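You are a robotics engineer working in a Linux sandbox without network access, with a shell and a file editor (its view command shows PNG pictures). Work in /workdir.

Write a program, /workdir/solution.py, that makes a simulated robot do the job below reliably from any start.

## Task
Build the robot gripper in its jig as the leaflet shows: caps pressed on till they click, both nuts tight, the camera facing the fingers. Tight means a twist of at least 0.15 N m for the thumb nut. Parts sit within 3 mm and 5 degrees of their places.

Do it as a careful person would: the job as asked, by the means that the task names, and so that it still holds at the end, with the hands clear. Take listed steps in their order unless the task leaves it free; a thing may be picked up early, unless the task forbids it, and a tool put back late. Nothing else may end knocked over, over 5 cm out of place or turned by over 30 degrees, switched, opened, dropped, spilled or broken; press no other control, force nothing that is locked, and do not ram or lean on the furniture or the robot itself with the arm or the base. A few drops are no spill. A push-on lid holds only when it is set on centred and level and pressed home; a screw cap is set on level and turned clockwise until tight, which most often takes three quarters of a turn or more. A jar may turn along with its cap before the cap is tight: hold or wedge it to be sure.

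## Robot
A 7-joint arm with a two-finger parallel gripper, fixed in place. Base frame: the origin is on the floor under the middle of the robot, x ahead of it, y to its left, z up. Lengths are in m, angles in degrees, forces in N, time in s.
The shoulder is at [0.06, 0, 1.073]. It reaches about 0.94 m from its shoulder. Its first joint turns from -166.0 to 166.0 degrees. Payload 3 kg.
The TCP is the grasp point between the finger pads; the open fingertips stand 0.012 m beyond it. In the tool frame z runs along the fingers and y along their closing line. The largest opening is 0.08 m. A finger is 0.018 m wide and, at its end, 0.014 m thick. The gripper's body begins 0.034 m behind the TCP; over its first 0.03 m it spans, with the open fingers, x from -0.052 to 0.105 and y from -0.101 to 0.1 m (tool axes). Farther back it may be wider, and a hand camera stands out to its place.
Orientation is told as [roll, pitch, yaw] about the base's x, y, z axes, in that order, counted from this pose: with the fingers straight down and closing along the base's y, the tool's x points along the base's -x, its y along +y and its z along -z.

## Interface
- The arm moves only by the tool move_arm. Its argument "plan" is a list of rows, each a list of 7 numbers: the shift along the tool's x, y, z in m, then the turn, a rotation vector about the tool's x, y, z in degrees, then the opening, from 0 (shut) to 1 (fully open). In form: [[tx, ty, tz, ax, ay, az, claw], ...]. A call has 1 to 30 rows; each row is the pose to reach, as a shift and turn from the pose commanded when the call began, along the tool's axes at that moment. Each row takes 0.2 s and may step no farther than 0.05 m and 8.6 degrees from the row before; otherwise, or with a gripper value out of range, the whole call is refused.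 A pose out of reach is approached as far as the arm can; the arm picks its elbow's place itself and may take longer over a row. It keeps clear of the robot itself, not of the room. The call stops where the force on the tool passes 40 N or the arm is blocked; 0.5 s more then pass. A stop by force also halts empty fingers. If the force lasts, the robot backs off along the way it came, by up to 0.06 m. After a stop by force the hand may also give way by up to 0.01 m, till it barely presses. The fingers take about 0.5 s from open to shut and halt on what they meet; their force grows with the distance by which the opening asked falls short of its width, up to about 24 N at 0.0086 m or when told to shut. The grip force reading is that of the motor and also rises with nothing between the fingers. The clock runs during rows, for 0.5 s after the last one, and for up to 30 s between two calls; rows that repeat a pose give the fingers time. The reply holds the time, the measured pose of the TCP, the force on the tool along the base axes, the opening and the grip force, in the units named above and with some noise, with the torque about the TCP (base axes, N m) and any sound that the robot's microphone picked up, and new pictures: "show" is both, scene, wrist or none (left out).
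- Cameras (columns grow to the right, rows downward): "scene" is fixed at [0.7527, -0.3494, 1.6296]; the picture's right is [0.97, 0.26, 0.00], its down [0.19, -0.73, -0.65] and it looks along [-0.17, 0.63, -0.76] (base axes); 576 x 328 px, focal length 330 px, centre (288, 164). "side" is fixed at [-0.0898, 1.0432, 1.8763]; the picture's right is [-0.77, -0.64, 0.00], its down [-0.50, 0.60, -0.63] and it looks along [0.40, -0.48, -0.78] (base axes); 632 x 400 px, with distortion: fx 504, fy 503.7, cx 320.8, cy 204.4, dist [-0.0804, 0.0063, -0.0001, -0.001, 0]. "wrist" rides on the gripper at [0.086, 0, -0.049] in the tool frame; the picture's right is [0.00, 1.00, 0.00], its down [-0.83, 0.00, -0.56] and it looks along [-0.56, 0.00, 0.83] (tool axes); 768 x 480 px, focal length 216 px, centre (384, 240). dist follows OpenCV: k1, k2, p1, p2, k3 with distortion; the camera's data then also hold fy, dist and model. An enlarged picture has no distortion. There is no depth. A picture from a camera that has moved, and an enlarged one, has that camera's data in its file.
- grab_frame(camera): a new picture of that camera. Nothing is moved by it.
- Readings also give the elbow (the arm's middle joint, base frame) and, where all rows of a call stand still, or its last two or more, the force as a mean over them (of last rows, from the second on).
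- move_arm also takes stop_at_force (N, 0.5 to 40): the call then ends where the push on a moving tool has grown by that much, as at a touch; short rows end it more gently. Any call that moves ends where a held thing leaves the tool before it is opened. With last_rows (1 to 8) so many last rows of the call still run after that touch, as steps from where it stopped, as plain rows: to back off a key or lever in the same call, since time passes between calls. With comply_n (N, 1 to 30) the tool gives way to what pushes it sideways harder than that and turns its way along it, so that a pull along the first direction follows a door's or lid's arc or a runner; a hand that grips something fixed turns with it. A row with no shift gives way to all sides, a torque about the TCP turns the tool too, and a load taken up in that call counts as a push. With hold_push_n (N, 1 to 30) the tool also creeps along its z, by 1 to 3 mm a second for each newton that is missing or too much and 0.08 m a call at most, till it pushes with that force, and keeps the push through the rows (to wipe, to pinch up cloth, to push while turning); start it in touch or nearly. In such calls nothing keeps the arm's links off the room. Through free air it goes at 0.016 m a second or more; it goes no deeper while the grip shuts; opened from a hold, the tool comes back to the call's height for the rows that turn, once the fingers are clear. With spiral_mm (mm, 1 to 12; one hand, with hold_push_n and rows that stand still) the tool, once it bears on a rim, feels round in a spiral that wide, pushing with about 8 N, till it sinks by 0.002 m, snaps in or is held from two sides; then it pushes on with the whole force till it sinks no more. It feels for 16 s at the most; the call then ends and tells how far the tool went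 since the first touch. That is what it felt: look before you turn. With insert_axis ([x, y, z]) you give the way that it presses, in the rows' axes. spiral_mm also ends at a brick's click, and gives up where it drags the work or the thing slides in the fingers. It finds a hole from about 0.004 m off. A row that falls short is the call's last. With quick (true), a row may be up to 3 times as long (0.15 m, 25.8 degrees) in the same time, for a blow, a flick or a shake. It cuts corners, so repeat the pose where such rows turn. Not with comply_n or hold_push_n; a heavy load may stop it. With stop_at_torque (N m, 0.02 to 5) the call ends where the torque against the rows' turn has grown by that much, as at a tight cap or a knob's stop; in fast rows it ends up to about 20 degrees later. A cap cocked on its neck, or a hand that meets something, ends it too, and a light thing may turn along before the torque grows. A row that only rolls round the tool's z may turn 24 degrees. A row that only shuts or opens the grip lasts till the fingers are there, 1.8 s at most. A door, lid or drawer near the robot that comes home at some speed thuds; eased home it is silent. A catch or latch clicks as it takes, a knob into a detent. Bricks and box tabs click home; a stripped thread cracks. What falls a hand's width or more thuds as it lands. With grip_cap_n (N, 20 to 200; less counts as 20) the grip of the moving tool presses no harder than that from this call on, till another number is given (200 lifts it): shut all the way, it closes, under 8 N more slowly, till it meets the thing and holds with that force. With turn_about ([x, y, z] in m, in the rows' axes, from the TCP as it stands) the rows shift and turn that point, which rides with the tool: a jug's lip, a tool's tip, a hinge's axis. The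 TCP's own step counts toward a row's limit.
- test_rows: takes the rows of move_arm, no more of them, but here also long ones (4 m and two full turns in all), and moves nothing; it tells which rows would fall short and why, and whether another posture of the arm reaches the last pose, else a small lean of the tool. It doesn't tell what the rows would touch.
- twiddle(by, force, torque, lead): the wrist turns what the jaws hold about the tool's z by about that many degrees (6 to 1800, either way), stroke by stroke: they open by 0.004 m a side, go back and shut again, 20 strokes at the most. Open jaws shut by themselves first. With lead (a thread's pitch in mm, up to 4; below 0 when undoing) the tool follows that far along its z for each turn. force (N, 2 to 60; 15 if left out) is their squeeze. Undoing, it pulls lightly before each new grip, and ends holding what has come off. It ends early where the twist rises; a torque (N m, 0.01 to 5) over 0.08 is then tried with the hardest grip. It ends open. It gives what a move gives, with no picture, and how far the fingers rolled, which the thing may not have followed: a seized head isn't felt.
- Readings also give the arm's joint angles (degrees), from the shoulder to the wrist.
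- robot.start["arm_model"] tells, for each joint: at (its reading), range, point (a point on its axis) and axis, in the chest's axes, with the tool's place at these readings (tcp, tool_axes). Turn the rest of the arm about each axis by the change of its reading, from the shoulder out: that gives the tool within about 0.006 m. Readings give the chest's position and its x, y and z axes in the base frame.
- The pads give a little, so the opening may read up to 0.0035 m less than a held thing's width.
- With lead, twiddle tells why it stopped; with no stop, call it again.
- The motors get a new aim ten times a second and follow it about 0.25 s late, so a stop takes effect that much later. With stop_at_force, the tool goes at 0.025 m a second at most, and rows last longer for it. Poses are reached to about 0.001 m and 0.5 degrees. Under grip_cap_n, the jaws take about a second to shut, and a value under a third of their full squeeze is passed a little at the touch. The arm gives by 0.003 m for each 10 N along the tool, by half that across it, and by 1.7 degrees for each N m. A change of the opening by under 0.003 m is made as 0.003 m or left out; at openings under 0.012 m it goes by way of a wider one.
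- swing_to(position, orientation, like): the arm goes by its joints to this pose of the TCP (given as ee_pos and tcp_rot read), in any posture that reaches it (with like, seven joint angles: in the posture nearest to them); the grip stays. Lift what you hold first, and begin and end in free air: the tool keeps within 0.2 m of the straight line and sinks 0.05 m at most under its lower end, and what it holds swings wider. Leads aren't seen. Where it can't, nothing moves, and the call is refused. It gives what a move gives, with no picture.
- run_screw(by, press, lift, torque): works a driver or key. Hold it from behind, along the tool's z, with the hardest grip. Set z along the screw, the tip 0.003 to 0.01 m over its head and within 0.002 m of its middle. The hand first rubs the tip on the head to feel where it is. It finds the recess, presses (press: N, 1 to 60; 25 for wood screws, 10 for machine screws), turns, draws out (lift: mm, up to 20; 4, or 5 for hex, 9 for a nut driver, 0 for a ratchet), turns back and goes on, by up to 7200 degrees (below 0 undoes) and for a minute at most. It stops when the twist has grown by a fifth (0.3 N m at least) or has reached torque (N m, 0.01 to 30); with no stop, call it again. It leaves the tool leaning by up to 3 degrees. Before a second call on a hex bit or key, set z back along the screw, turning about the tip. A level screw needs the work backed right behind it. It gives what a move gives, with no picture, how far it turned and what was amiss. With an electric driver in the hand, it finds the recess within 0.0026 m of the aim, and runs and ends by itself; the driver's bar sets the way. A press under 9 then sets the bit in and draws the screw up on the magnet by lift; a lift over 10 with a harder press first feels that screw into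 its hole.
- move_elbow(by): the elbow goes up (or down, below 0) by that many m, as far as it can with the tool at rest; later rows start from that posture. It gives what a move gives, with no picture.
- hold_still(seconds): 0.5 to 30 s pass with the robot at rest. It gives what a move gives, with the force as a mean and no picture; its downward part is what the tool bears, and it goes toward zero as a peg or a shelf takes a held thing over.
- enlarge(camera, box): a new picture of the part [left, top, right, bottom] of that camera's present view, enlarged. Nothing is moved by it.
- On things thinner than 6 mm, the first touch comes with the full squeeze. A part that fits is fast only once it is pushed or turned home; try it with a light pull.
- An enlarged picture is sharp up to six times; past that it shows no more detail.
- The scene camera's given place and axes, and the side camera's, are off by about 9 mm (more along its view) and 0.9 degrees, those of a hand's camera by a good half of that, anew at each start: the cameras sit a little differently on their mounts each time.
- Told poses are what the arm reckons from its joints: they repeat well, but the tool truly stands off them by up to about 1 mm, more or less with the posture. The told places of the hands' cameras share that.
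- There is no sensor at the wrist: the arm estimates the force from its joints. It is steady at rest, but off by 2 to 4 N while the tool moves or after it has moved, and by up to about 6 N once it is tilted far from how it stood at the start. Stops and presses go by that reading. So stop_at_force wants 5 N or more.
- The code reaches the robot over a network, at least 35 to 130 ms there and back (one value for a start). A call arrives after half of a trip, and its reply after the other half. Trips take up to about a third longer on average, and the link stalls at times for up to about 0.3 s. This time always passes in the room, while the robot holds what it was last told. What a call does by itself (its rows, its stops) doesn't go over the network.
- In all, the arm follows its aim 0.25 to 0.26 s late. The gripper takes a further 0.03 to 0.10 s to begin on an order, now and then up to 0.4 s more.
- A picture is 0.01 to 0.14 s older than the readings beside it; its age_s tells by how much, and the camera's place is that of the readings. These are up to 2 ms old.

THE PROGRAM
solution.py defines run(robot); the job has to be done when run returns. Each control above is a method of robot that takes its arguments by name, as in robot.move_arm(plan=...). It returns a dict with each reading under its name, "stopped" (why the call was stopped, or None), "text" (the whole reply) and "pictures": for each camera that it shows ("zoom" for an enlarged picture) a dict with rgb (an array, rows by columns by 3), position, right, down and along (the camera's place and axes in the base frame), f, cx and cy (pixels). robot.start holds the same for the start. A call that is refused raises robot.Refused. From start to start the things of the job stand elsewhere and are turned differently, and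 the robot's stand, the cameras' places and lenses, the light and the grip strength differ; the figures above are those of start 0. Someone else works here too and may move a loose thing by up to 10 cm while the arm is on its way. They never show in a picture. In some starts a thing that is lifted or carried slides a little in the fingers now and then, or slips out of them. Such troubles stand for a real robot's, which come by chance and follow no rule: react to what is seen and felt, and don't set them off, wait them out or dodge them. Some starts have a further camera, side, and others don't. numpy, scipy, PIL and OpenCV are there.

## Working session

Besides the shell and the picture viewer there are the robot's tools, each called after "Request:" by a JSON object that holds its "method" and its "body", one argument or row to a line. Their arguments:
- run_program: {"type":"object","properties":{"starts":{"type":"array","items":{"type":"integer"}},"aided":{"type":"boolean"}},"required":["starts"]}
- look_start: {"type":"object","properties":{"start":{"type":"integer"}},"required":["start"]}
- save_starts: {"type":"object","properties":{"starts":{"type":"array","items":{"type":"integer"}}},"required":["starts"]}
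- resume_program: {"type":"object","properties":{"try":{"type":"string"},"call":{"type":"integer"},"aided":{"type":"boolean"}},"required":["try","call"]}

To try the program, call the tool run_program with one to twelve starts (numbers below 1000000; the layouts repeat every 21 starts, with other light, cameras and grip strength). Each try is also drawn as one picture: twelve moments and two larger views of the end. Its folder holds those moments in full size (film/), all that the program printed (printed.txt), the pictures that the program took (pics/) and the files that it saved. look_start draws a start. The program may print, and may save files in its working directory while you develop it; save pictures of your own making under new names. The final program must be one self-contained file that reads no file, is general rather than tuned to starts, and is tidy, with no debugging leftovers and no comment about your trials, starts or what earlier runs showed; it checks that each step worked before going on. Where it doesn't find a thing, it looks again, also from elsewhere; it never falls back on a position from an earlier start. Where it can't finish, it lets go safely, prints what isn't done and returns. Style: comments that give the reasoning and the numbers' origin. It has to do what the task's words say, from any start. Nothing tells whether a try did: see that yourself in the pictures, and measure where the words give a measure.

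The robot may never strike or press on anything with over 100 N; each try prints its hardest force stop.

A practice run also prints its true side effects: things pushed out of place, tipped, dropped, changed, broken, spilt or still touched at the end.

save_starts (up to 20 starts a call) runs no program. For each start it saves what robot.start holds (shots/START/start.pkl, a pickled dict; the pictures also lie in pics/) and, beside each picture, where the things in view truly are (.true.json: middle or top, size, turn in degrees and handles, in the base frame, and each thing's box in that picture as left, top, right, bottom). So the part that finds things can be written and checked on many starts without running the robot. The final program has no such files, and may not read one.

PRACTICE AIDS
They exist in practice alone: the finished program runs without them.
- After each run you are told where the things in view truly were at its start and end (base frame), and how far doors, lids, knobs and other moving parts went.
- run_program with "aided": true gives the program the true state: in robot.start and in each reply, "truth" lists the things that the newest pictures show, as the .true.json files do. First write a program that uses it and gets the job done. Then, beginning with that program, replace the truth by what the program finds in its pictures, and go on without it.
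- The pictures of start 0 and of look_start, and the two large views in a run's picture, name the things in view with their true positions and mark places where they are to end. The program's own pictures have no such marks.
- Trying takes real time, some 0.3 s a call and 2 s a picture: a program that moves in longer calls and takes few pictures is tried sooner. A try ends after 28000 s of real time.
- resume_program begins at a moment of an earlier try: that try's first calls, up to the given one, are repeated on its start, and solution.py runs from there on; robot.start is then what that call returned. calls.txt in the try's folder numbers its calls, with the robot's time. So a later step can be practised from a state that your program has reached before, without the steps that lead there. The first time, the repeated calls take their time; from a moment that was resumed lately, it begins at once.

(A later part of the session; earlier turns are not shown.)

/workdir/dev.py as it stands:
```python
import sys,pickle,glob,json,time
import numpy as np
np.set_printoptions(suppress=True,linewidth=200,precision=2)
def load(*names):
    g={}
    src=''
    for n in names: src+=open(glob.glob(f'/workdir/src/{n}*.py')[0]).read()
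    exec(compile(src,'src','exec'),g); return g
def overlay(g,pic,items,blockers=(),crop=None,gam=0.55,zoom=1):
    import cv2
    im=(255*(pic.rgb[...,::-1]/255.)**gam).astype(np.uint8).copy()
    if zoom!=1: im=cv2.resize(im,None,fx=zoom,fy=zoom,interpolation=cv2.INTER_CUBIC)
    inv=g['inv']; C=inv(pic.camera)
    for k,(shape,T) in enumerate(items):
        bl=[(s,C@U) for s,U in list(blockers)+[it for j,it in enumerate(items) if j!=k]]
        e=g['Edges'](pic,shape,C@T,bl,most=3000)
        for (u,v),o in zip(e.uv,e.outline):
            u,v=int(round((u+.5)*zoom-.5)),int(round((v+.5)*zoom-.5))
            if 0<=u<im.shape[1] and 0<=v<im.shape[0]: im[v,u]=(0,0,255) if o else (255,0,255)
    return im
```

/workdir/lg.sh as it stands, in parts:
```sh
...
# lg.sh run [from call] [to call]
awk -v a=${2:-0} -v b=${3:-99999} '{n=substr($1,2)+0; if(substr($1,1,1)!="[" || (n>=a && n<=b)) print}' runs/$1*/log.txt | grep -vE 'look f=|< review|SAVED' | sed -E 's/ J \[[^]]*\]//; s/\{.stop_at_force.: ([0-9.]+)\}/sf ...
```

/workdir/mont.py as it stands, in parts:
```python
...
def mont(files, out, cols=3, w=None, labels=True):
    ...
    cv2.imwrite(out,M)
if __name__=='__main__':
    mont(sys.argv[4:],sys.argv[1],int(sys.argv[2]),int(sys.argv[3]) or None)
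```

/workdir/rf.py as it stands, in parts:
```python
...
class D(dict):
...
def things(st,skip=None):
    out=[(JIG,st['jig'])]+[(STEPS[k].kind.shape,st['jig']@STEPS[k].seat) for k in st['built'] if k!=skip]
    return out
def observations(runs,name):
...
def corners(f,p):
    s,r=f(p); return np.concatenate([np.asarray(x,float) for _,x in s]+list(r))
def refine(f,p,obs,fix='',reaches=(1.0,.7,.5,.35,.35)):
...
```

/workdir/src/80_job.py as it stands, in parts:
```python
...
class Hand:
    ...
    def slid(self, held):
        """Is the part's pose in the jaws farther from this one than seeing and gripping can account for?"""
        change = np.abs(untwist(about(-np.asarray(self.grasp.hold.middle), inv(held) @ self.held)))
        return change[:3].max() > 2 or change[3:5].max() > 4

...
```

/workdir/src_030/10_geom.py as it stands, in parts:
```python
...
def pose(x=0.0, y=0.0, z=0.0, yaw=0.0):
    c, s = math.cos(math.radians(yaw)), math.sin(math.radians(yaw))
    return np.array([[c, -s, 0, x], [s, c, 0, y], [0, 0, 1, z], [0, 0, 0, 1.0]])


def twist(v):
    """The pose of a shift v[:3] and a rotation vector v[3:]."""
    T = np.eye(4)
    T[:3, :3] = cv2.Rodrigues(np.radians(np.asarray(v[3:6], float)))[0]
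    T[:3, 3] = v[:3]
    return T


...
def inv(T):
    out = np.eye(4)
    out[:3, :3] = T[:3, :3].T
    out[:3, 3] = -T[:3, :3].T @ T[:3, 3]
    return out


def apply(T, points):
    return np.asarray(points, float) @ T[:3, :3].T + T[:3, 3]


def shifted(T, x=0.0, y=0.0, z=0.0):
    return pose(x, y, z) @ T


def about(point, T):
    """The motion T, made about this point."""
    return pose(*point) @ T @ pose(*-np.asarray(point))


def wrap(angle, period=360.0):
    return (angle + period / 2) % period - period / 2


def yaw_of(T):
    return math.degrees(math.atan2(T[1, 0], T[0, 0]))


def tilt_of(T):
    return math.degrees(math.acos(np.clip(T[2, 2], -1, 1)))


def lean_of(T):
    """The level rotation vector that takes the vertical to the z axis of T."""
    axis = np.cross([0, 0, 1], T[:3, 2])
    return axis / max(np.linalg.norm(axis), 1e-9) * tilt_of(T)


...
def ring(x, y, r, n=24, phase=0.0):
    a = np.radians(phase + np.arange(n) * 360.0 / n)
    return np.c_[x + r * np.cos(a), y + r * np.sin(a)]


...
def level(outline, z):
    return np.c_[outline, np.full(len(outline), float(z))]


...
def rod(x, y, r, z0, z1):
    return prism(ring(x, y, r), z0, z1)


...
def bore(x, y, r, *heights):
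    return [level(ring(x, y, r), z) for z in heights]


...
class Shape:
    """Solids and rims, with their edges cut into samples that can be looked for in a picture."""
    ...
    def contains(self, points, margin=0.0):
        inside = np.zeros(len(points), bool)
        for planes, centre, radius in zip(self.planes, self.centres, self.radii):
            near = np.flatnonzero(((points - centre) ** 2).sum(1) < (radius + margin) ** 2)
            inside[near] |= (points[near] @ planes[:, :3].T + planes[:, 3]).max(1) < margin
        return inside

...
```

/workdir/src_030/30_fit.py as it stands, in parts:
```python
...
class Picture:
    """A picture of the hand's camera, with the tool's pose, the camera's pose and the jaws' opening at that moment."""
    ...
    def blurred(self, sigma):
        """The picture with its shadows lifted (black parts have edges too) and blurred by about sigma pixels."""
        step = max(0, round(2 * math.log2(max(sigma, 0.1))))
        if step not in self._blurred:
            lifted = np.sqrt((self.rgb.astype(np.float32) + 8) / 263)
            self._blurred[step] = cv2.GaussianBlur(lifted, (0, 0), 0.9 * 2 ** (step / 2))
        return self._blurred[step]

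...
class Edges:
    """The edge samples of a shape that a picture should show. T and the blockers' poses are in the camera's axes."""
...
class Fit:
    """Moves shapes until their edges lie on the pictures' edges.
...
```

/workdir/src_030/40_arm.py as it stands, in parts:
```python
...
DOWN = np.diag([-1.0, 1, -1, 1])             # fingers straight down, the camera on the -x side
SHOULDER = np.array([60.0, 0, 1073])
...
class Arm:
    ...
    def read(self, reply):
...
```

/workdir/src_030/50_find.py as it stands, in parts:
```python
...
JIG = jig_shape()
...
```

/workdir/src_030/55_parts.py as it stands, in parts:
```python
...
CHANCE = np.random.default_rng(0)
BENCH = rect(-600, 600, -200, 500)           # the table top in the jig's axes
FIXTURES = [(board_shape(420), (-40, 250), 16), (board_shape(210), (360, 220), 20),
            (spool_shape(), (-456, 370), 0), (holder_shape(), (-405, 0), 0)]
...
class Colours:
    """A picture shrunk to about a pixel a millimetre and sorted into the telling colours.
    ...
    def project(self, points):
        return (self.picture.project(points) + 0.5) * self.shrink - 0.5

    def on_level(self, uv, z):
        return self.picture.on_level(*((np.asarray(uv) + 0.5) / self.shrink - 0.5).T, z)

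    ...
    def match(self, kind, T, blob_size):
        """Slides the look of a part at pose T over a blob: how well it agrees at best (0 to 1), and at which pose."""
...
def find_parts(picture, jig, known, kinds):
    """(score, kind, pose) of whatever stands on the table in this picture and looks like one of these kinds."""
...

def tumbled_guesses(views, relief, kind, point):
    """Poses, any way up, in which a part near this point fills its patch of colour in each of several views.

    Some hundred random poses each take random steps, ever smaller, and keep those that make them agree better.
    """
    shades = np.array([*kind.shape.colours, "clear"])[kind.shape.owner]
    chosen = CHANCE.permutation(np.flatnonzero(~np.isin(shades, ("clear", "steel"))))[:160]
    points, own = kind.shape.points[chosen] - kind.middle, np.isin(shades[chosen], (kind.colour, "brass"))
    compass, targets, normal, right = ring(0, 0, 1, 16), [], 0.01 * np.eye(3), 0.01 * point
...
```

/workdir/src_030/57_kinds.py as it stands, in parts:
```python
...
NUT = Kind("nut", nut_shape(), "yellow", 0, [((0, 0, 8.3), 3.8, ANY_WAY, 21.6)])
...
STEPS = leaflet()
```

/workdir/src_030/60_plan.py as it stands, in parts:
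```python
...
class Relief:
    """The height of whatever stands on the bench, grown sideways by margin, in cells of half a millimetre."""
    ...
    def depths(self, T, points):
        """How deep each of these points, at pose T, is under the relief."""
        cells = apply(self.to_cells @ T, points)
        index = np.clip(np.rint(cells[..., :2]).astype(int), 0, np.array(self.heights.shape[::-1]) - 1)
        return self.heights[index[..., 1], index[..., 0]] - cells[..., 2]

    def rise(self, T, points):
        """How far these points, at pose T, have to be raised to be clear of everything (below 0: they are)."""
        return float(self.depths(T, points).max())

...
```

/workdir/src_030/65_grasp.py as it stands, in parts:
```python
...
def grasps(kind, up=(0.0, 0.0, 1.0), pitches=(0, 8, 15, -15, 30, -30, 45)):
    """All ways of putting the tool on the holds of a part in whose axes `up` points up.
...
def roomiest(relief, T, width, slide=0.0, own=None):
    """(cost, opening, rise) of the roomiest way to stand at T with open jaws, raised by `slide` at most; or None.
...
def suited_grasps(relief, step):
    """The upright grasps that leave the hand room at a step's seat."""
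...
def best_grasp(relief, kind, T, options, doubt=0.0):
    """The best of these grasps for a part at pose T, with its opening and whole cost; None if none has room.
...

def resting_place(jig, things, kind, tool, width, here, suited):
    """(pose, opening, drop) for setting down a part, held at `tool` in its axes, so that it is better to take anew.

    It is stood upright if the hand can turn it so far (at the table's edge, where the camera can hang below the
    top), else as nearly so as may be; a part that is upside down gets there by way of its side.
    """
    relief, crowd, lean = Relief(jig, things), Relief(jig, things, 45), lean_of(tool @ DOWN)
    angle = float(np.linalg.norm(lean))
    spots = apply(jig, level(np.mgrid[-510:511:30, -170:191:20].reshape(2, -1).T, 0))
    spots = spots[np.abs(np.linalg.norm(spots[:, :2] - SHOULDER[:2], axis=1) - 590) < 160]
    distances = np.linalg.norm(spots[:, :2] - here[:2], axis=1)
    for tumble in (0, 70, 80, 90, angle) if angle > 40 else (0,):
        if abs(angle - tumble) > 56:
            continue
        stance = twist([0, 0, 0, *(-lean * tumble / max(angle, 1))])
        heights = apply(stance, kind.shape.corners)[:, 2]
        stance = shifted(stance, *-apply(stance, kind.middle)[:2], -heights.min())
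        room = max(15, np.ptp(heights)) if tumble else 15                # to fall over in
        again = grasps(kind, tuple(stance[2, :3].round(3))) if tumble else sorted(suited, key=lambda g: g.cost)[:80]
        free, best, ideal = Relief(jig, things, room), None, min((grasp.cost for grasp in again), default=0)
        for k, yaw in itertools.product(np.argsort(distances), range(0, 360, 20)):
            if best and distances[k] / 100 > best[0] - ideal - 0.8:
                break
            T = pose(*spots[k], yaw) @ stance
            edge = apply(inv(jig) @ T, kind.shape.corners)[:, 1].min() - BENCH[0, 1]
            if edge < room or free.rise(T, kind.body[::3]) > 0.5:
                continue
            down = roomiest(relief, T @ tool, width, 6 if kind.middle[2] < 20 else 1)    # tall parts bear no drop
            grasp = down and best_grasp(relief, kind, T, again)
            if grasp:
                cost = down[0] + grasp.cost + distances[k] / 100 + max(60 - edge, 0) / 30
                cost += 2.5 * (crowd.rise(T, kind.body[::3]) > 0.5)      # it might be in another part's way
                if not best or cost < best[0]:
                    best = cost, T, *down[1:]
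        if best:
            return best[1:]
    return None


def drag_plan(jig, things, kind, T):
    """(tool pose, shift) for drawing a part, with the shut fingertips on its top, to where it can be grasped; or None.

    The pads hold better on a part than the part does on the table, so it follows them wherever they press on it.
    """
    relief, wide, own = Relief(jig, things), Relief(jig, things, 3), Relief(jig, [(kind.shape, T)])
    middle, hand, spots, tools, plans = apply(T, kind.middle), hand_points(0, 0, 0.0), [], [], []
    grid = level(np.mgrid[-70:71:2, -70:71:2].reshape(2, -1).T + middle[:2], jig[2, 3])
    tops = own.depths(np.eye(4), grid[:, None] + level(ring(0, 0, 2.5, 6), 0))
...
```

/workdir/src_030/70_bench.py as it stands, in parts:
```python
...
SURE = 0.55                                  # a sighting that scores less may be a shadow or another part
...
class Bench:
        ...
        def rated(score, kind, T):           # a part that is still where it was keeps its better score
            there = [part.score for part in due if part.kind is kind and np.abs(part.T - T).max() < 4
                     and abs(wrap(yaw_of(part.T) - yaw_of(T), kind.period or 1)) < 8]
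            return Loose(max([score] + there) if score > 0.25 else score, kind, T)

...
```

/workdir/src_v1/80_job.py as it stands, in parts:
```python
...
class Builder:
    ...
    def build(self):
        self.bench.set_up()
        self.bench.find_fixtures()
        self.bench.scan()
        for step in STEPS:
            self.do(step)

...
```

```bash
cd /workdir && python - <<'E'
p='src/80_job.py'; s=open(p).read()
s=s.replace("change[3:5].max() > 4","change[3:].max() > 4"); open(p,'w').write(s)
p='src/65_grasp.py'; s=open(p).read()
old=s[s.index("def resting_place"):s.index("def drag_plan")]
new='''def resting_place(jig, things, kind, tool, width, here, suited):
    """(pose, opening, drop) for setting down a part, held at `tool` in its axes, so that it is better to take anew.

    It is stood upright if the hand can turn it so far (at the table's edge, where the camera can hang below the
    top); a part that is upside down gets there by way of its side. It may be let go up to 20 degrees short.
    """
    def standing(tilt):
        T = twist([0, 0, 0, *(-lean * tilt / max(angle, 1))])
        return shifted(T, *-apply(T, kind.middle)[:2], -apply(T, kind.shape.corners)[:, 2].min())

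    relief, crowd, lean = Relief(jig, things), Relief(jig, things, 45), lean_of(tool @ DOWN)
    angle = float(np.linalg.norm(lean))
    spots = apply(jig, level(np.mgrid[-510:511:30, -170:191:20].reshape(2, -1).T, 0))
    spots = spots[np.abs(np.linalg.norm(spots[:, :2] - SHOULDER[:2], axis=1) - 590) < 160]
    distances = np.linalg.norm(spots[:, :2] - here[:2], axis=1)
    for rest, short in itertools.product((0, 90, 180), (0, 10, 20)):
        if abs(angle - rest) - short > 50:
            continue
        stance, settled = standing(rest + math.copysign(short, angle - rest)), standing(rest)
        room = max(15, np.ptp(apply(stance, kind.shape.corners)[:, 2])) if rest or short else 15    # to fall over in
        again = grasps(kind, tuple(settled[2, :3].round(3))) if rest else suited
        again = sorted(again, key=lambda grasp: grasp.cost)[:80]
        free, best = Relief(jig, things, room), None
        for k, yaw in itertools.product(np.argsort(distances), range(0, 360, 20)):
            if not again or best and distances[k] / 100 > best[0] - again[0].cost - 0.8:
                break
            T = pose(*spots[k], yaw) @ stance
            edge = apply(inv(jig) @ T, kind.shape.corners)[:, 1].min() - BENCH[0, 1]
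            if edge < room or free.rise(T, kind.body[::3]) > 0.5:
                continue
            down = roomiest(relief, T @ tool, width, 6 if kind.middle[2] < 20 else 1)    # tall parts bear no drop
            grasp = down and best_grasp(relief, kind, pose(*spots[k], yaw) @ settled, again)
            if grasp:
                cost = down[0] + grasp.cost + distances[k] / 100 + max(60 - edge, 0) / 30
                cost += 2.5 * (crowd.rise(T, kind.body[::3]) > 0.5)      # it might be in another part's way
                if not best or cost < best[0]:
                    best = cost, T, *down[1:]
        if best:
            return best[1:]
    return None


'''
s=s.replace(old,new); open(p,'w').write(s)
E
cat > t21.py <<'E'
"""plan-only: every kind in every resting attitude -> chain of regrasps until upright"""
from dev import *
import cv2
g=load('00','10','20','30','40','50','55','57','60','65','70'); globals().update({k:v for k,v in g.items() if not k.startswith('__')})
st=pickle.load(open(sorted(glob.glob('runs/030_start9/s*.pkl'))[int(sys.argv[1])],'rb'))
K={s.kind.name:s.kind for s in STEPS}; jig=st['jig']
def stable(kind):
    C=kind.shape.corners; h=ConvexHull(C); cm=kind.body[kind.shape.contains(kind.body,0.01)]
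    lat=np.mgrid[-90:90:1.5,-90:110:1.5,.7:60:1.5].reshape(3,-1).T; cm=lat[kind.shape.contains(lat)].mean(0)
    out=[]
    for s,e in zip(h.simplices,h.equations):
        p=cm-(cm@e[:3]+e[3])*e[:3]; A=C[s]; b=np.linalg.lstsq(np.r_[A.T,np.ones((1,3))],np.r_[p,1],rcond=None)[0]
        if b.min()>-1e-6 and all(e[:3]@o<0.97 and not(kind.period<360 and abs(e[2]-o[2])<.15) for o in out): out.append(e[:3])
    return out
rng=np.random.default_rng(1)
for name in sys.argv[2:] or K:
    kind=K[name]; step=next(s for s in STEPS if s.kind is kind); before=STEPS[:STEPS.index(step)]
    th=[(JIG,jig)]+[(FIXTURES[k][0],T) for k,T in st['fixtures']]+[(s.kind.shape,jig@s.seat) for s in before]
    suited=suited_grasps(Relief(jig,th),step)
    th+=[(K[n].shape,T) for s,n,T in st['loose'] if n!=name and not any(b.kind.name==n for b in before)]
    allth=th+[(s.kind.shape,jig@s.seat) for s in STEPS]; relief=Relief(jig,th)
    for n in stable(kind):
        R=np.eye(4); R[:3,:3]=Rotation.align_vectors([[0,0,-1]],[n])[0].as_matrix(); R=shifted(R,z=-apply(R,kind.shape.corners)[:,2].min())
        for trial in range(2):
            while 1:
                T=jig@pose(rng.uniform(-350,350),rng.uniform(-120,150),0,rng.uniform(0,360))@R
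                if Relief(jig,th,10).rise(T,kind.body)<.5: break
            out=[]; t0=time.process_time()
            for it in range(5):
                gr=best_grasp(relief,kind,T,suited) if tilt_of(T)<25 else None
                if gr: out.append('OK'); break
                gr=best_grasp(relief,kind,T,grasps(kind,tuple(T[2,:3].round(2))))
                if not gr: out.append('NOGRASP'+(' drag' if drag_plan(jig,th,kind,T) else '')); break
                pl=resting_place(jig,allth,kind,gr.tool,gr.hold.width,apply(T,kind.middle),suited)
                if not pl: out.append('lean %.0f NOPLACE'%tilt_of(gr.tool@DOWN)); break
                U=pl[0]; a=tilt_of(U); out.append('h%d lean %.0f->%.0f'%(kind.holds.index(gr.hold),tilt_of(gr.tool@DOWN),a))
                l=lean_of(U); T=about(apply(U,kind.middle),twist([0,0,0,*(l/max(a,1e-6)*(90*round(a/90)-a))]))@U; T=shifted(T,z=jig[2,3]-apply(T,kind.shape.corners)[:,2].min())
            print(name,'down',n.round(2),'tilt %.0f'%tilt_of(R),out,'%.0fs'%(time.process_time()-t0),flush=True)
E
(timeout 560 python t21.py 3 pad nut cap pinion servo camera cover > /tmp/a.txt 2>&1 &) ; timeout 560 python t21.py 3 'guide link' 'orange gear link' 'blue finger' frame > /tmp/b.txt 2>&1; sleep 5; cut -c1-150 /tmp/a.txt /tmp/b.txt
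```

```text
pad down [ 0.53 -0.61 -0.59] tilt 54 ['NOGRASP'] 0s
pad down [ 0.53 -0.61 -0.59] tilt 54 ['NOGRASP'] 0s
pad down [ 0.53 -0.61  0.59] tilt 126 ['NOGRASP'] 0s
pad down [ 0.53 -0.61  0.59] tilt 126 ['NOGRASP'] 0s
pad down [ 0.53  0.61 -0.59] tilt 54 ['NOGRASP'] 0s
pad down [ 0.53  0.61 -0.59] tilt 54 ['NOGRASP'] 0s
pad down [0.53 0.61 0.59] tilt 126 ['NOGRASP'] 0s
pad down [0.53 0.61 0.59] tilt 126 ['NOGRASP'] 0s
pad down [ 1. -0. -0.] tilt 90 ['h1 lean 75->90', 'h1 lean 45->0', 'OK'] 2s
pad down [ 1. -0. -0.] tilt 90 ['h1 lean 45->0', 'OK'] 2s
pad down [ 0.58  0.81 -0.  ] tilt 90 ['NOGRASP'] 0s
pad down [ 0.58  0.81 -0.  ] tilt 90 ['NOGRASP'] 0s
pad down [-0.  1. -0.] tilt 90 ['h0 lean 60->20', 'OK'] 0s
pad down [-0.  1. -0.] tilt 90 ['h2 lean 60->20', 'OK'] 1s
pad down [ 0.58 -0.81 -0.  ] tilt 90 ['NOGRASP'] 0s
pad down [ 0.58 -0.81 -0.  ] tilt 90 ['NOGRASP'] 0s
pad down [-0. -1. -0.] tilt 90 ['h0 lean 60->20', 'OK'] 1s
pad down [-0. -1. -0.] tilt 90 ['h0 lean 45->0', 'OK'] 1s
pad down [-0.08  0.   -1.  ] tilt 5 ['OK'] 0s
pad down [-0.08  0.   -1.  ] tilt 5 ['OK'] 0s
pad down [-0.08  0.    1.  ] tilt 175 ['h3 lean 130->100', 'h4 lean 45->0', 'OK'] 6s
pad down [-0.08  0.    1.  ] tilt 175 ['h2 lean 135->90', 'h0 lean 45->0', 'OK'] 2s
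pad down [-1. -0.  0.] tilt 90 ['h4 lean 75->90', 'h4 lean 45->0', 'OK'] 25s
pad down [-1. -0.  0.] tilt 90 ['h4 lean 45->0', 'OK'] 1s
nut down [-0.61 -0.79 -0.  ] tilt 90 ['h0 lean 45->0', 'OK'] 3s
nut down [-0.61 -0.79 -0.  ] tilt 90 ['NOGRASP drag'] 3s
nut down [ 0.64  0.08 -0.76] tilt 40 ['h0 lean 40->0', 'OK'] 3s
nut down [ 0.64  0.08 -0.76] tilt 40 ['h0 lean 40->0', 'OK'] 22s
nut down [ 0. -0.  1.] tilt 180 ['h0 lean 135->90', 'h0 lean 45->0', 'OK'] 4s
nut down [ 0. -0.  1.] tilt 180 ['h0 lean 135->90', 'h0 lean 45->0', 'OK'] 5s
nut down [ 0. -0. -1.] tilt 0 ['OK'] 0s
nut down [ 0. -0. -1.] tilt 0 ['OK'] 0s
cap down [ 0.99 -0.13  0.  ] tilt 90 ['h0 lean 45->10', 'OK'] 5s
cap down [ 0.99 -0.13  0.  ] tilt 90 ['h0 lean 45->10', 'OK'] 5s
cap down [ 0.  0. -1.] tilt 0 ['OK'] 0s
cap down [ 0.  0. -1.] tilt 0 ['OK'] 0s
cap down [ 0. -0.  1.] tilt 180 ['h0 lean 135->90', 'h0 lean 45->10', 'OK'] 7s
cap down [ 0. -0.  1.] tilt 180 ['h0 lean 135->90', 'h0 lean 45->10', 'OK'] 8s
pinion down [-0.62 -0.62  0.48] tilt 118 ['h1 lean 75->90', 'h1 lean 45->10', 'OK'] 87s
pinion down [-0.62 -0.62  0.48] tilt 118 ['h1 lean 104->90', 'h1 lean 45->10', 'OK'] 34s
pinion down [-0.71 -0.71 -0.  ] tilt 90 ['h1 lean 45->10', 'OK'] 3s
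pinion down [-0.71 -0.71 -0.  ] tilt 90 ['h1 lean 45->10', 'OK'] 4s
pinion down [ 0.  0. -1.] tilt 0 ['OK'] 0s
pinion down [ 0.  0. -1.] tilt 0 ['OK'] 0s
pinion down [-0.  0.  1.] tilt 180 ['h1 lean 135->90', 'h1 lean 45->10', 'OK'] 7s
pinion down [-0.  0.  1.] tilt 180 ['h1 lean 135->90', 'h1 lean 45->10', 'OK'] 6s
servo down [-0.  1. -0.] tilt 90 ['h0 lean 60->90', 'h3 lean 45->0', 'OK'] 4s
servo down [-0.  1. -0.] tilt 90 ['h0 lean 45->0', 'OK'] 2s
servo down [-0. -1. -0.] tilt 90 ['h3 lean 45->0', 'OK'] 2s
servo down [-0. -1. -0.] tilt 90 ['h3 lean 45->0', 'OK'] 2s
servo down [-0.97  0.   -0.23] tilt 77 ['h2 lean 47->0', 'OK'] 0s
servo down [-0.97  0.   -0.23] tilt 77 ['h2 lean 47->0', 'OK'] 0s
servo down [ 0.  0. -1.] tilt 0 ['OK'] 0s
servo down [ 0.  0. -1.] tilt 0 ['OK'] 0s
servo down [-0.82 -0.    0.57] tilt 124 ['NOGRASP drag'] 1s
servo down [-0.82 -0.    0.57] tilt 124 ['h2 lean 80->90', 'h2 lean 45->0', 'OK'] 2s
servo down [-0.41  0.    0.91] tilt 156 ['NOGRASP drag'] 1s
servo down [-0.41  0.    0.91] tilt 156 ['h2 lean 126->100', 'h2 lean 45->0', 'OK'] 3s
servo down [ 0.84 -0.    0.55] tilt 123 ['h2 lean 78->90', 'h2 lean 45->0', 'OK'] 2s
servo down [ 0.84 -0.    0.55] tilt 123 ['h2 lean 78->90', 'h2 lean 45->0', 'OK'] 2s
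servo down [ 0.97 -0.   -0.23] tilt 77 ['h2 lean 62->20', 'OK'] 0s
servo down [ 0.97 -0.   -0.23] tilt 77 ['h2 lean 47->0', 'OK'] 0s
camera down [ 0.52  0.83 -0.21] tilt 78 ['NOGRASP'] 0s
camera down [ 0.52  0.83 -0.21] tilt 78 ['NOGRASP'] 0s
camera down [ 0.07  0.82 -0.57] tilt 55 ['h0 lean 47->0', 'OK'] 2s
camera down [ 0.07  0.82 -0.57] tilt 55 ['h0 lean 47->0', 'OK'] 2s
camera down [0.71 0.71 0.  ] tilt 90 ['NOGRASP'] 0s
camera down [0.71 0.71 0.  ] tilt 90 ['NOGRASP'] 0s
camera down [-0.71  0.71  0.  ] tilt 90 ['NOGRASP'] 0s
camera down [-0.71  0.71  0.  ] tilt 90 ['NOGRASP'] 0s
camera down [-0.34  0.83  0.44] tilt 116 ['h0 lean 88->90', 'h0 lean 45->0', 'OK'] 2s
camera down [-0.34  0.83  0.44] tilt 116 ['h0 lean 88->90', 'h0 lean 45->0', 'OK'] 1s
camera down [0.34 0.83 0.44] tilt 116 ['h0 lean 88->90', 'h0 lean 45->0', 'OK'] 2s
camera down [0.34 0.83 0.44] tilt 116 ['h0 lean 110->90', 'h0 lean 45->0', 'OK'] 2s
camera down [0.   0.49 0.87] tilt 151 ['h0 lean 143->110', 'h0 lean 45->0', 'OK'] 4s
camera down [0.   0.49 0.87] tilt 151 ['h0 lean 106->90', 'h0 lean 45->0', 'OK'] 2s
camera down [-0.52  0.83 -0.21] tilt 78 ['NOGRASP'] 0s
camera down [-0.52  0.83 -0.21] tilt 78 ['NOGRASP'] 0s
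camera down [-0.22  0.82 -0.53] tilt 58 ['h0 lean 49->0', 'OK'] 2s
camera down [-0.22  0.82 -0.53] tilt 58 ['h0 lean 42->0', 'OK'] 0s
camera down [ 0. -1.  0.] tilt 90 ['h0 lean 45->0', 'OK'] 2s
camera down [ 0. -1.  0.] tilt 90 ['h0 lean 75->90', 'h0 lean 45->0', 'OK'] 8s
camera down [ 0.8  -0.   -0.59] tilt 54 ['h1 lean 39->0', 'OK'] 0s
camera down [ 0.8  -0.   -0.59] tilt 54 ['h1 lean 46->0', 'OK'] 2s
camera down [-1. -0.  0.] tilt 90 ['h1 lean 45->0', 'OK'] 1s
camera down [-1. -0.  0.] tilt 90 ['h1 lean 45->0', 'OK'] 1s
camera down [-0.8  -0.   -0.59] tilt 54 ['h1 lean 46->0', 'OK'] 2s
camera down [-0.8  -0.   -0.59] tilt 54 ['h1 lean 39->0', 'OK'] 0s
camera down [ 0.  0. -1.] tilt 0 ['OK'] 0s
camera down [ 0.  0. -1.] tilt 0 ['OK'] 0s
camera down [1. 0. 0.] tilt 90 ['h1 lean 82->90', 'h1 lean 45->0', 'OK'] 2s
camera down [1. 0. 0.] tilt 90 ['h1 lean 60->20', 'OK'] 1s
camera down [0. 1. 0.] tilt 90 ['h0 lean 90->90', 'h0 lean 45->0', 'OK'] 1s
camera down [0. 1. 0.] tilt 90 ['h0 lean 45->0', 'OK'] 2s
camera down [-0. -0.  1.] tilt 180 ['h0 lean 135->110', 'h0 lean 45->0', 'OK'] 24s
camera down [-0. -0.  1.] tilt 180 ['h0 lean 135->180', 'h0 lean 135->110', 'h0 lean 45->0', 'OK'] 24s
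cover down [ 0.   -0.27  0.96] tilt 164 ['NOGRASP'] 8s
cover down [ 0.   -0.27  0.96] tilt 164 ['NOGRASP'] 13s
cover down [-0. -1.  0.] tilt 90 ['NOGRASP'] 16s
cover down [-0. -1.  0.] tilt 90 ['NOGRASP'] 15s
cover down [-0.  1. -0.] tilt 90 ['NOGRASP'] 14s
cover down [-0.  1. -0.] tilt 90 ['NOGRASP'] 13s
cover down [-1.  0.  0.] tilt 90 ['NOGRASP'] 14s
cover down [-1.  0.  0.] tilt 90 ['NOGRASP'] 18s
cover down [0.82 0.57 0.  ] tilt 90 ['NOGRASP'] 0s
cover down [0.82 0.57 0.  ] tilt 90 ['NOGRASP'] 0s
cover down [ 1. -0. -0.] tilt 90 ['NOGRASP'] 13s
cover down [ 1. -0. -0.] tilt 90 ['NOGRASP'] 13s
cover down [-0.82  0.57  0.  ] tilt 90 ['NOGRASP'] 0s
cover down [-0.82  0.57  0.  ] tilt 90 ['NOGRASP'] 0s
cover down [-0. -0. -1.] tilt 0 ['OK'] 0s
cover down [-0. -0. -1.] tilt 0 ['OK'] 0s
guide link down [ 0.  1. -0.] tilt 90 ['h3 lean 75->90', 'h3 lean 45->10', 'OK'] 44s
guide link down [ 0.  1. -0.] tilt 90 ['h3 lean 75->90', 'h3 lean 45->10', 'OK'] 43s
guide link down [ 0. -1. -0.] tilt 90 ['h3 lean 45->10', 'OK'] 3s
guide link down [ 0. -1. -0.] tilt 90 ['lean 90 NOPLACE'] 212s
guide link down [ 0. -0. -1.] tilt 0 ['OK'] 0s
guide link down [ 0. -0. -1.] tilt 0 ['OK'] 0s
guide link down [-0.12 -0.02  0.99] tilt 173 ['h1 lean 143->100', 'h1 lean 45->10', 'OK'] 7s
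guide link down [-0.12 -0.02  0.99] tilt 173 ['h1 lean 128->90', 'h1 lean 45->10', 'OK'] 4s
```

```bash
cd /workdir && python - <<'E'
p='src/55_parts.py'; s=open(p).read()
old=s[s.index("def tumbled_guesses"):]
new='''def edge_gaps(view, known):
    """For 8 directions, how far each pixel is from an edge that runs that way and belongs to no known thing, in mm."""
    picture, size = view.picture, view.open["black"].shape[::-1]
    small = cv2.resize(picture.blurred(1), size, interpolation=cv2.INTER_AREA)
    du, dv = ((1000 * cv2.Sobel(small, -1, k, 1 - k)).astype(np.int16) for k in (1, 0))
    explained = np.zeros(size[::-1], np.uint8)
    blockers = picture.blockers(known)
    for shape, T in blockers:
        edges = Edges(picture, shape, T, [other for other in blockers if other[1] is not T], 4000)
        for u, v in np.rint((edges.uv + 0.5) * view.shrink - 0.5).astype(int).tolist():
            cv2.circle(explained, (u, v), 2, 1, -1)
    new = (cv2.Canny(du, dv, 70, 140, L2gradient=True) > 0) & (explained == 0)
    way = np.degrees(np.arctan2(-du.sum(2), dv.sum(2)))
    return np.array([cv2.distanceTransform(np.uint8(~new | (np.abs(wrap(way - angle, 180)) > 20)), cv2.DIST_L2, 3)
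                     for angle in np.arange(0, 180, 22.5)]) / view.scale


def tumbled_guesses(views, relief, known, kind, point):
    """Poses, any way up, in which a part near this point agrees with the colours and edges of several views.

    Some hundred poses, the best of many random ones, take ever smaller random steps and keep those that help.
    """
    shape, compass, targets, normal, right = kind.shape, ring(0, 0, 1, 16), [], 0.01 * np.eye(3), 0.01 * point
    chosen = CHANCE.permutation(len(shape.points))
    chosen = chosen[np.argsort(~shape.sharp[chosen] & (CHANCE.random(len(chosen)) < 0.7), kind="stable")[:200]]
    points, shades = shape.points[chosen] - kind.middle, np.array([*shape.colours, "clear"])[shape.owner[chosen]]
    dyed, own = ~np.isin(shades, ("clear", "steel")), np.isin(shades, (kind.colour, "brass"))
    for view in views:
        blobs = [(len(blob) ** 0.5 - np.linalg.norm(blob - view.project(point), axis=1).min(), blob)
                 for blob in view.blobs(kind.colour)]
        if blobs:
            blob = max(blobs, key=lambda rated: rated[0])[1]
            bare = (sum(view.shows.values()) == 0).astype(np.uint8)
            gaps = np.minimum(cv2.distanceTransform(bare, cv2.DIST_L2, 3) / view.scale, 1 + 7 * view.open["black"])
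            targets.append((view, gaps, np.minimum(edge_gaps(view, known), 5), np.percentile(blob @ compass.T, 99, 0)))
            ray = view.on_level(blob.mean(0), view.table) - view.eye
            aside = np.eye(3) - np.outer(ray, ray) / (ray @ ray)
            normal, right = normal + aside, right + aside @ view.eye
    if len(targets) < 2:
        return []

    def misfit(turns, middles):
        turns = turns.transpose(0, 2, 1)
        placed, along = middles[:, None] + points @ turns, shape.tangents[chosen] @ turns
        floating = np.clip(-relief.depths(np.eye(4), placed).max(1) - 1, 0, 15)
        total = 0.3 * floating + np.maximum(relief.jig[2, 3] - placed[..., 2].min(1), 0)
        for view, gaps, edges, extents in targets:
            uv = view.project(placed)
            du, dv = np.moveaxis(view.project(placed + along) - uv, 2, 0)
            u, v = np.moveaxis(np.clip(np.rint(uv), 0, np.array(gaps.shape[::-1]) - 1).astype(int), 2, 0)
            eyes = ((view.eye - middles)[:, None] @ turns.transpose(0, 2, 1))[:, 0]
            a, b = (eyes @ n[chosen].T - (points * n[chosen]).sum(1) for n in (shape.n1, shape.n2))
            shown = np.where(shape.sharp[chosen], np.maximum(a, b) > 0, a * b < 0)
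            total += 2 * gaps[v, u][:, dyed].mean(1)                     # of the part outside the colours
            total += np.clip((extents - (uv[:, own] @ compass.T).max(1)) / view.scale, 0, 8).mean(1)     # the reverse
            total += EW * (edges[np.rint(np.arctan2(dv, du) * 8 / np.pi).astype(int) % 8, v, u] * shown).sum(1) / shown.sum(1)
        return total

    count = 4000 + 100 * round(kind.radius)
    turns = Rotation.random(count, CHANCE).as_matrix()
    turns[::2] = Rotation.from_euler("xyz", CHANCE.normal(0, (12, 12, 999), (count // 2, 3)), True).as_matrix()
    middles = np.linalg.solve(normal, right) + CHANCE.normal(0, kind.radius / 6, (count, 3))
    middles[::3, 2] += relief.depths(np.eye(4), middles[::3, None] + points @ turns[::3].transpose(0, 2, 1)).max(1)
    costs = misfit(turns, middles)
    turns, middles, costs = (values[np.argsort(costs)[:300]] for values in (turns, middles, costs))
    for size in np.geomspace(1, 0.1, 60):
        tried = (Rotation.from_rotvec(CHANCE.normal(0, min(6 / kind.radius, 0.25) * size, (300, 3))).as_matrix() @ turns,
                 middles + CHANCE.normal(0, 3 * size, (300, 3)))
        new = misfit(*tried)
        for kept, values in zip((turns, middles, costs), (*tried, new)):
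            kept[new <= costs] = values[new <= costs]
    guesses, axes = [], [2] if kind.period < 360 else [0, 2]
    for k in np.argsort(costs):
        if len(guesses) < 14 and all((turns[k] * T[:3, :3]).sum(0)[axes].min() < 0.94 for T in guesses):
            guesses.append(pose(*middles[k]))
            guesses[-1][:3, :3] = turns[k]
    return [T @ pose(*-kind.middle) for T in guesses]


EW = 2.0


def unlikely(relief, kind, T):
    """By about how many mm a pose has a part floating in the air, or sunk in the table or the jig."""
    body = apply(inv(relief.jig) @ T, kind.body)
    return max(-relief.rise(T, kind.body) - 2, -body[:, 2].min() - 1.5, 0) + 30 * JIG.contains(body, -2).mean()


def find_pose(pictures, relief, known, kind, point, guesses):
    """(support, pose) of a part that lies any way up near a point, from close pictures taken from several sides."""
    def fitted(T, reaches, play):            # each view may also be shifted by the arm's own error, x[6 + 3 k:]
        middle = apply(T, kind.middle)
        sights = [(picture, kind.shape, lambda x, k=k, view=inv(picture.camera):
                   view @ shifted(about(middle, twist(x)), *x[6 + 3 * k:9 + 3 * k]) @ T, picture.blockers(near))
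                  for k, picture in enumerate(pictures)]
        fit = Fit(sights, [3, 3, 3, 10, 10, 10] + [play] * 3 * len(pictures), reaches)
        T = about(middle, twist(fit.x)) @ T
        trust = math.exp(-unlikely(relief, kind, T) / 5)
        # The last term decides for a pad, which looks the same both ways up.
        return fit.count * trust * (fit.share + 0.01 * T[2, 2]), fit.support * trust, T

    near = [(shape, T) for shape, T in known if np.linalg.norm(apply(T, shape.corners) - point, axis=1).min() < 150]
    upright = [T for picture in pictures for _, _, T in find_parts(picture, relief.jig, known, [kind])
               if np.linalg.norm(apply(T, kind.middle)[:2] - point[:2]) < 40]
    tumbled = tumbled_guesses([Colours(picture, relief.jig, known) for picture in pictures], relief, near, kind, point)
    rough = sorted((fitted(T, (4, 3, 2, 1.2), 0) for T in [*guesses, *upright, *tumbled]), key=lambda fit: -fit[0])
    if not rough:
        return 0.0, None
    centre = (kind.shape.corners.min(0) + kind.shape.corners.max(0)) / 2
    flips = [about(centre, twist([0, 0, 0, *turn])) for turn in 180 * np.eye(3)] + [pose(yaw=a) for a in kind.twins]
    rivals = [T for _, _, T in rough[:4]] + [rough[0][2] @ flip for flip in flips]
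    return max((fitted(T, (3, 2, 1.2, 0.7, 0.45), 0.4) for T in rivals), key=lambda fit: fit[0])[1:]


'''
s=s.replace(old,new); open(p,'w').write(s)
E
cat > t22.py <<'E'
"""replay find_pose calls: t22.py run[:call,...] ... [--show]"""
from dev import *
import cv2,re,os
from mont import mont
g=load('00','10','20','30','40','50','55','57','60','65','70'); globals().update({k:v for k,v in g.items() if not k.startswith('__')})
if 'EW' in os.environ: g['EW']=float(os.environ['EW'])
K={s.kind.name:s.kind for s in STEPS}
def getpic(d,n):
    dd,tool,mount,width,st=pickle.load(open(f'{d}/p{n:03d}.pkl','rb')); return Picture(dict(dd,rgb=cv2.imdecode(dd['rgb'],1)),tool,mount,width),st
def cases(d):
    cur=None
    for l in open(d+'/log.txt',errors='ignore'):
        m=re.match(r'\[(\d+) \d+\] > inspect ([a-z ]+) \[([^\]]*)\]( \.)?',l)
        if m: cur=[m[2],np.array(m[3].split(),float),[],bool(m[4])]
        elif cur and 'look f=' in l: cur[2].append(int(l[1:].split()[0]))
        elif cur and '< find_pose' in l: yield (*cur,l.split('->')[1].split('cpu')[0].strip()); cur=None
def known_of(st,least=SURE):
    jig=st['jig']; return [(JIG,jig)]+[(FIXTURES[k][0],T) for k,T in st['fixtures']]+[(STEPS[k].kind.shape,jig@STEPS[k].seat) for k in st['built']]+[(K[n].shape,T) for s,n,T in st['loose'] if s>=least]
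if __name__=='__main__':
  ims=[]
  for a in [a for a in sys.argv[1:] if a[0]!='-']:
    run,_,calls=a.partition(':')
    for d in sorted(glob.glob('runs/'+run)):
        for name,pt,ns,guessed,old in cases(d):
            if calls and str(ns[-1]) not in calls.split(','): continue
            ps=[getpic(d,n) for n in ns]; st=ps[-1][1]; ps=[p for p,_ in ps]; jig=st['jig']; kn=known_of(st); t=time.process_time()
            sup,T=find_pose(ps,Relief(jig,kn),kn,K[name],apply(jig,pt),[])
            U=inv(jig)@T if T is not None else np.eye(4)
            print(d[5:],ns[-1],name,'G' if guessed else '','old',re.sub(' +',' ',old),'new %.2f'%sup,np.r_[U[:3,3],yaw_of(U),tilt_of(U)].round(1),'%.0fs'%(time.process_time()-t),flush=True)
            if '--show' in sys.argv and T is not None: ims+=[overlay(g,p,[(K[name].shape,T)],kn+[p.jaws]) for p in ps]
  if ims: mont(ims,'v/a.png',3,1536)
E
cat mont.py; python t22.py 030_start8:61,70,95,122,228 030_start14:362,407 030_start9:364,443
```

```text
import sys, cv2, numpy as np
def mont(files, out, cols=3, w=None, labels=True):
    ims=[cv2.imread(f) if isinstance(f,str) else f for f in files]
    if w: ims=[cv2.resize(i,(w,int(i.shape[0]*w/i.shape[1])),interpolation=cv2.INTER_AREA if i.shape[1]>w else cv2.INTER_CUBIC) for i in ims]
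    H=max(i.shape[0] for i in ims); W=max(i.shape[1] for i in ims)
    rows=(len(ims)+cols-1)//cols
    M=np.zeros((rows*H,cols*W,3),np.uint8)
    for k,i in enumerate(ims):
        r,c=divmod(k,cols); M[r*H:r*H+i.shape[0],c*W:c*W+i.shape[1]]=i
        if labels:
            t=files[k].split('/')[-1] if isinstance(files[k],str) else str(k)
            cv2.putText(M,t,(c*W+3,r*H+14),0,0.45,(0,255,255),1)
    cv2.imwrite(out,M)
if __name__=='__main__':
    mont(sys.argv[4:],sys.argv[1],int(sys.argv[2]),int(sys.argv[3]) or None)
030_start8 61 frame  old (0.35, [-19.6 -11.4 -29.1 15.1 4.3]) new 0.27 [-24.7 -12.5  40.6 -31.1  11. ] 6s
030_start8 70 frame  old (0.28, [ 13. -44. -31.4 -94.2 7.7]) new 0.86 [-23.2 -12.7  37.8 -30.2  12. ] 6s
030_start8 95 frame  old (0.29, [-20.1 -55.1 -28.5 151.6 4.7]) new 0.87 [-23.3 -12.7  37.8 -30.2  12. ] 7s
030_start8 122 frame  old (0.26, [-10.5 -33.1 45.6 -13.5 172. ]) new 0.85 [-23.5 -12.   37.9 -29.4  12. ] 7s
030_start8 228 frame  old (0.66, [-31.9 -11.6 39.8 140.1 179.9]) new 0.86 [-31.9 -11.6  31.8 -39.9   0.1] 6s
030_start14 362 nut  old (0.76, [ 99.6 -53.6 -4.6 46.9 0.6]) new 0.70 [  99.5  -53.4   12.1 -146.4  179.5] 5s
030_start14 407 nut  old (0.73, [ 99.5 -53.3 -4.5 44. 0.4]) new 0.69 [ 99.4 -53.2  12.1 151.1 179.7] 4s
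030_start9 364 pad  old (0.94, [165.3 107.1 12.2 30.2 90. ]) new 0.93 [165.3 107.1  12.2  30.7  90. ] 6s
030_start9 443 pad  old (0.96, [ 179.9 83.6 12.3 -136.6 89.9]) new 0.95 [ 181.1  103.6   12.4 -134.7   90.1] 6s
```

```bash
cd /workdir && sed -i "s/mont(ims,'v\/a.png',3,1536)/mont(ims,'v\/a.png',3,int(os.environ.get('MW',600)))/" t22.py && cat > t23.py <<'E'
from t22 import *
d='runs/030_start14'; ps=[getpic(d,n) for n in (356,359,362)]; st=ps[-1][1]; ps=[p for p,_ in ps]; jig=st['jig']; kn=known_of(st)
sup,T=find_pose(ps,Relief(jig,kn),kn,NUT,apply(jig,(99.3,-53.8,8)),[]); ims=[]
for p in ps:
    im=overlay(g,p,[(NUT.shape,T)],kn,zoom=3); u,v=(p.project(apply(T,NUT.middle))*3).astype(int); ims.append(im[max(v-260,0):v+260,max(u-250,0):u+250])
mont(ims,'v/a.png',3)
E
python t23.py
```

```text
(no output)
```

View /workdir/v/a.png

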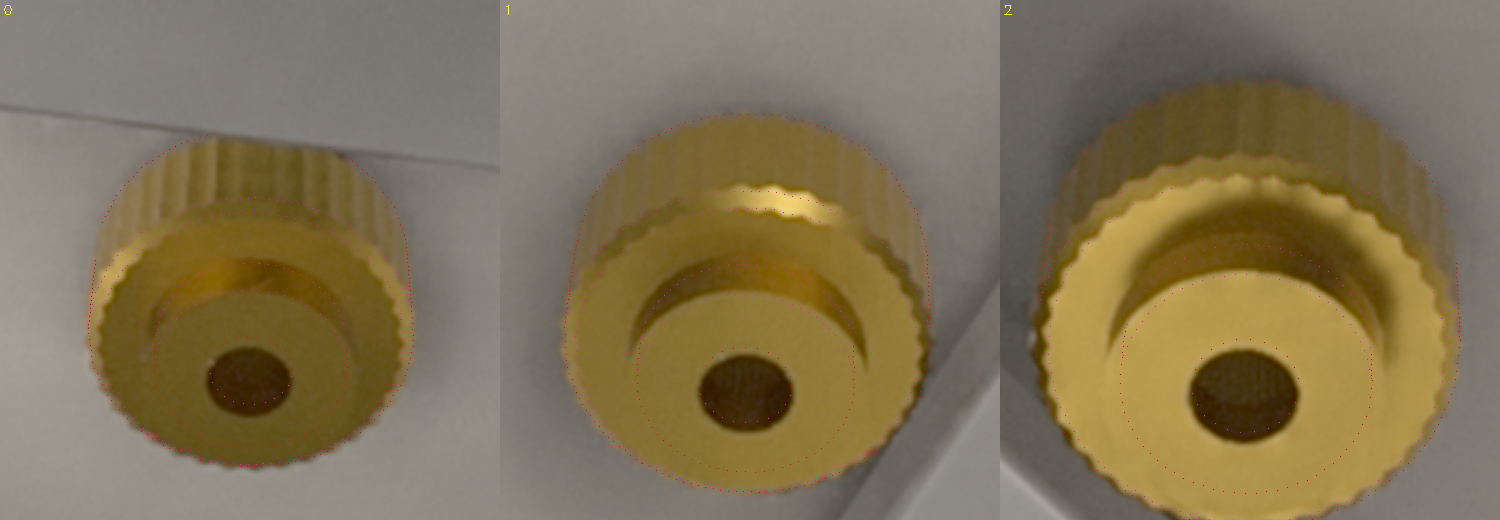

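```bash
cd /workdir && grep -n "^def rod" -A4 src/10_geom.py; grep -n "^def bore" -A4 src/10_geom.py; cat > t24.py <<'E'
from rf import *
import t22
def nut(p):
    wheel=np.r_[rod(0,0,p.r,p.h+p.c,p.H-p.c),rod(0,0,p.r-p.c2,p.h,p.H)]
    return [("brass",wheel),("brass",rod(0,0,p.hr,0,p.h))], bore(0,0,p.b,0,p.H)
p0=dict(r=10.8,h=4.0,c=.75,c2=.7,H=13.6,hr=6.9,b=2.7)
obs=observations(['030_start14','030_start6'],'nut'); obs=[o for o in obs if o.how=='loose' and o.T[2,3]>730 and abs(o.x[2])<1.5][:10]
for ns in ((356,359,362),(401,404,407)):
    for n in ns:
        pic,st=getpic('030_start14',n); T=st['jig']@pose(99.5,-53.4,13.5)@twist([0,0,0,180,0,0]); v=inv(pic.camera)
        bl=[(s,v@U) for s,U in things(st)+[pic.jaws]]
        obs.append(D(run='',n=n,pic=pic,T=T,x=np.zeros(6),sp=np.array([1,1,.4,.2,.2,.01]),bl=bl,how='held',mid=NUT.middle))
p=refine(nut,p0,obs,reaches=(1.5,1.2,1,.7,.5,.35,.35))
sh=Shape(*nut(p)); ims=[]
for o in obs[-3:]+obs[:3]:
    T=o.T@about(o.mid,twist(o.x)); im=overlay(g,o.pic,[(sh,T)],[],zoom=2); u,v=(o.pic.project(apply(T,NUT.middle))*2).astype(int); ims.append(im[max(v-200,0):v+200,max(u-200,0):u+200])
mont(ims,'v/a.png',3)
E
python t24.py
```

```text
100:def rod(x, y, r, z0, z1):
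101-    return prism(ring(x, y, r), z0, z1)
102-
103-
104-def pin(x, y, r, z0, z1, taper, bevel):
109:def bore(x, y, r, *heights):
110-    return [level(ring(x, y, r), z) for z in heights]
111-
112-
113-def lying_rod(r, y0, y1, z):
r=10.86(0.02) h=3.95(0.04) c=0.93(0.03) c2=0.80(0.02) H=13.95(0.04) hr=7.01(0.02) b=2.73(0.02) | n 10 med 0.062
loose 4 mean [-0.42 -0.55  0.36 -0.07  0.07  0.  ] sd [0.1  0.17 0.19 0.02 0.04 0.  ]
held 6 mean [ 0.05  0.    0.1  -0.04 -0.01  0.  ] sd [0.11 0.3  0.09 0.04 0.07 0.  ]
```

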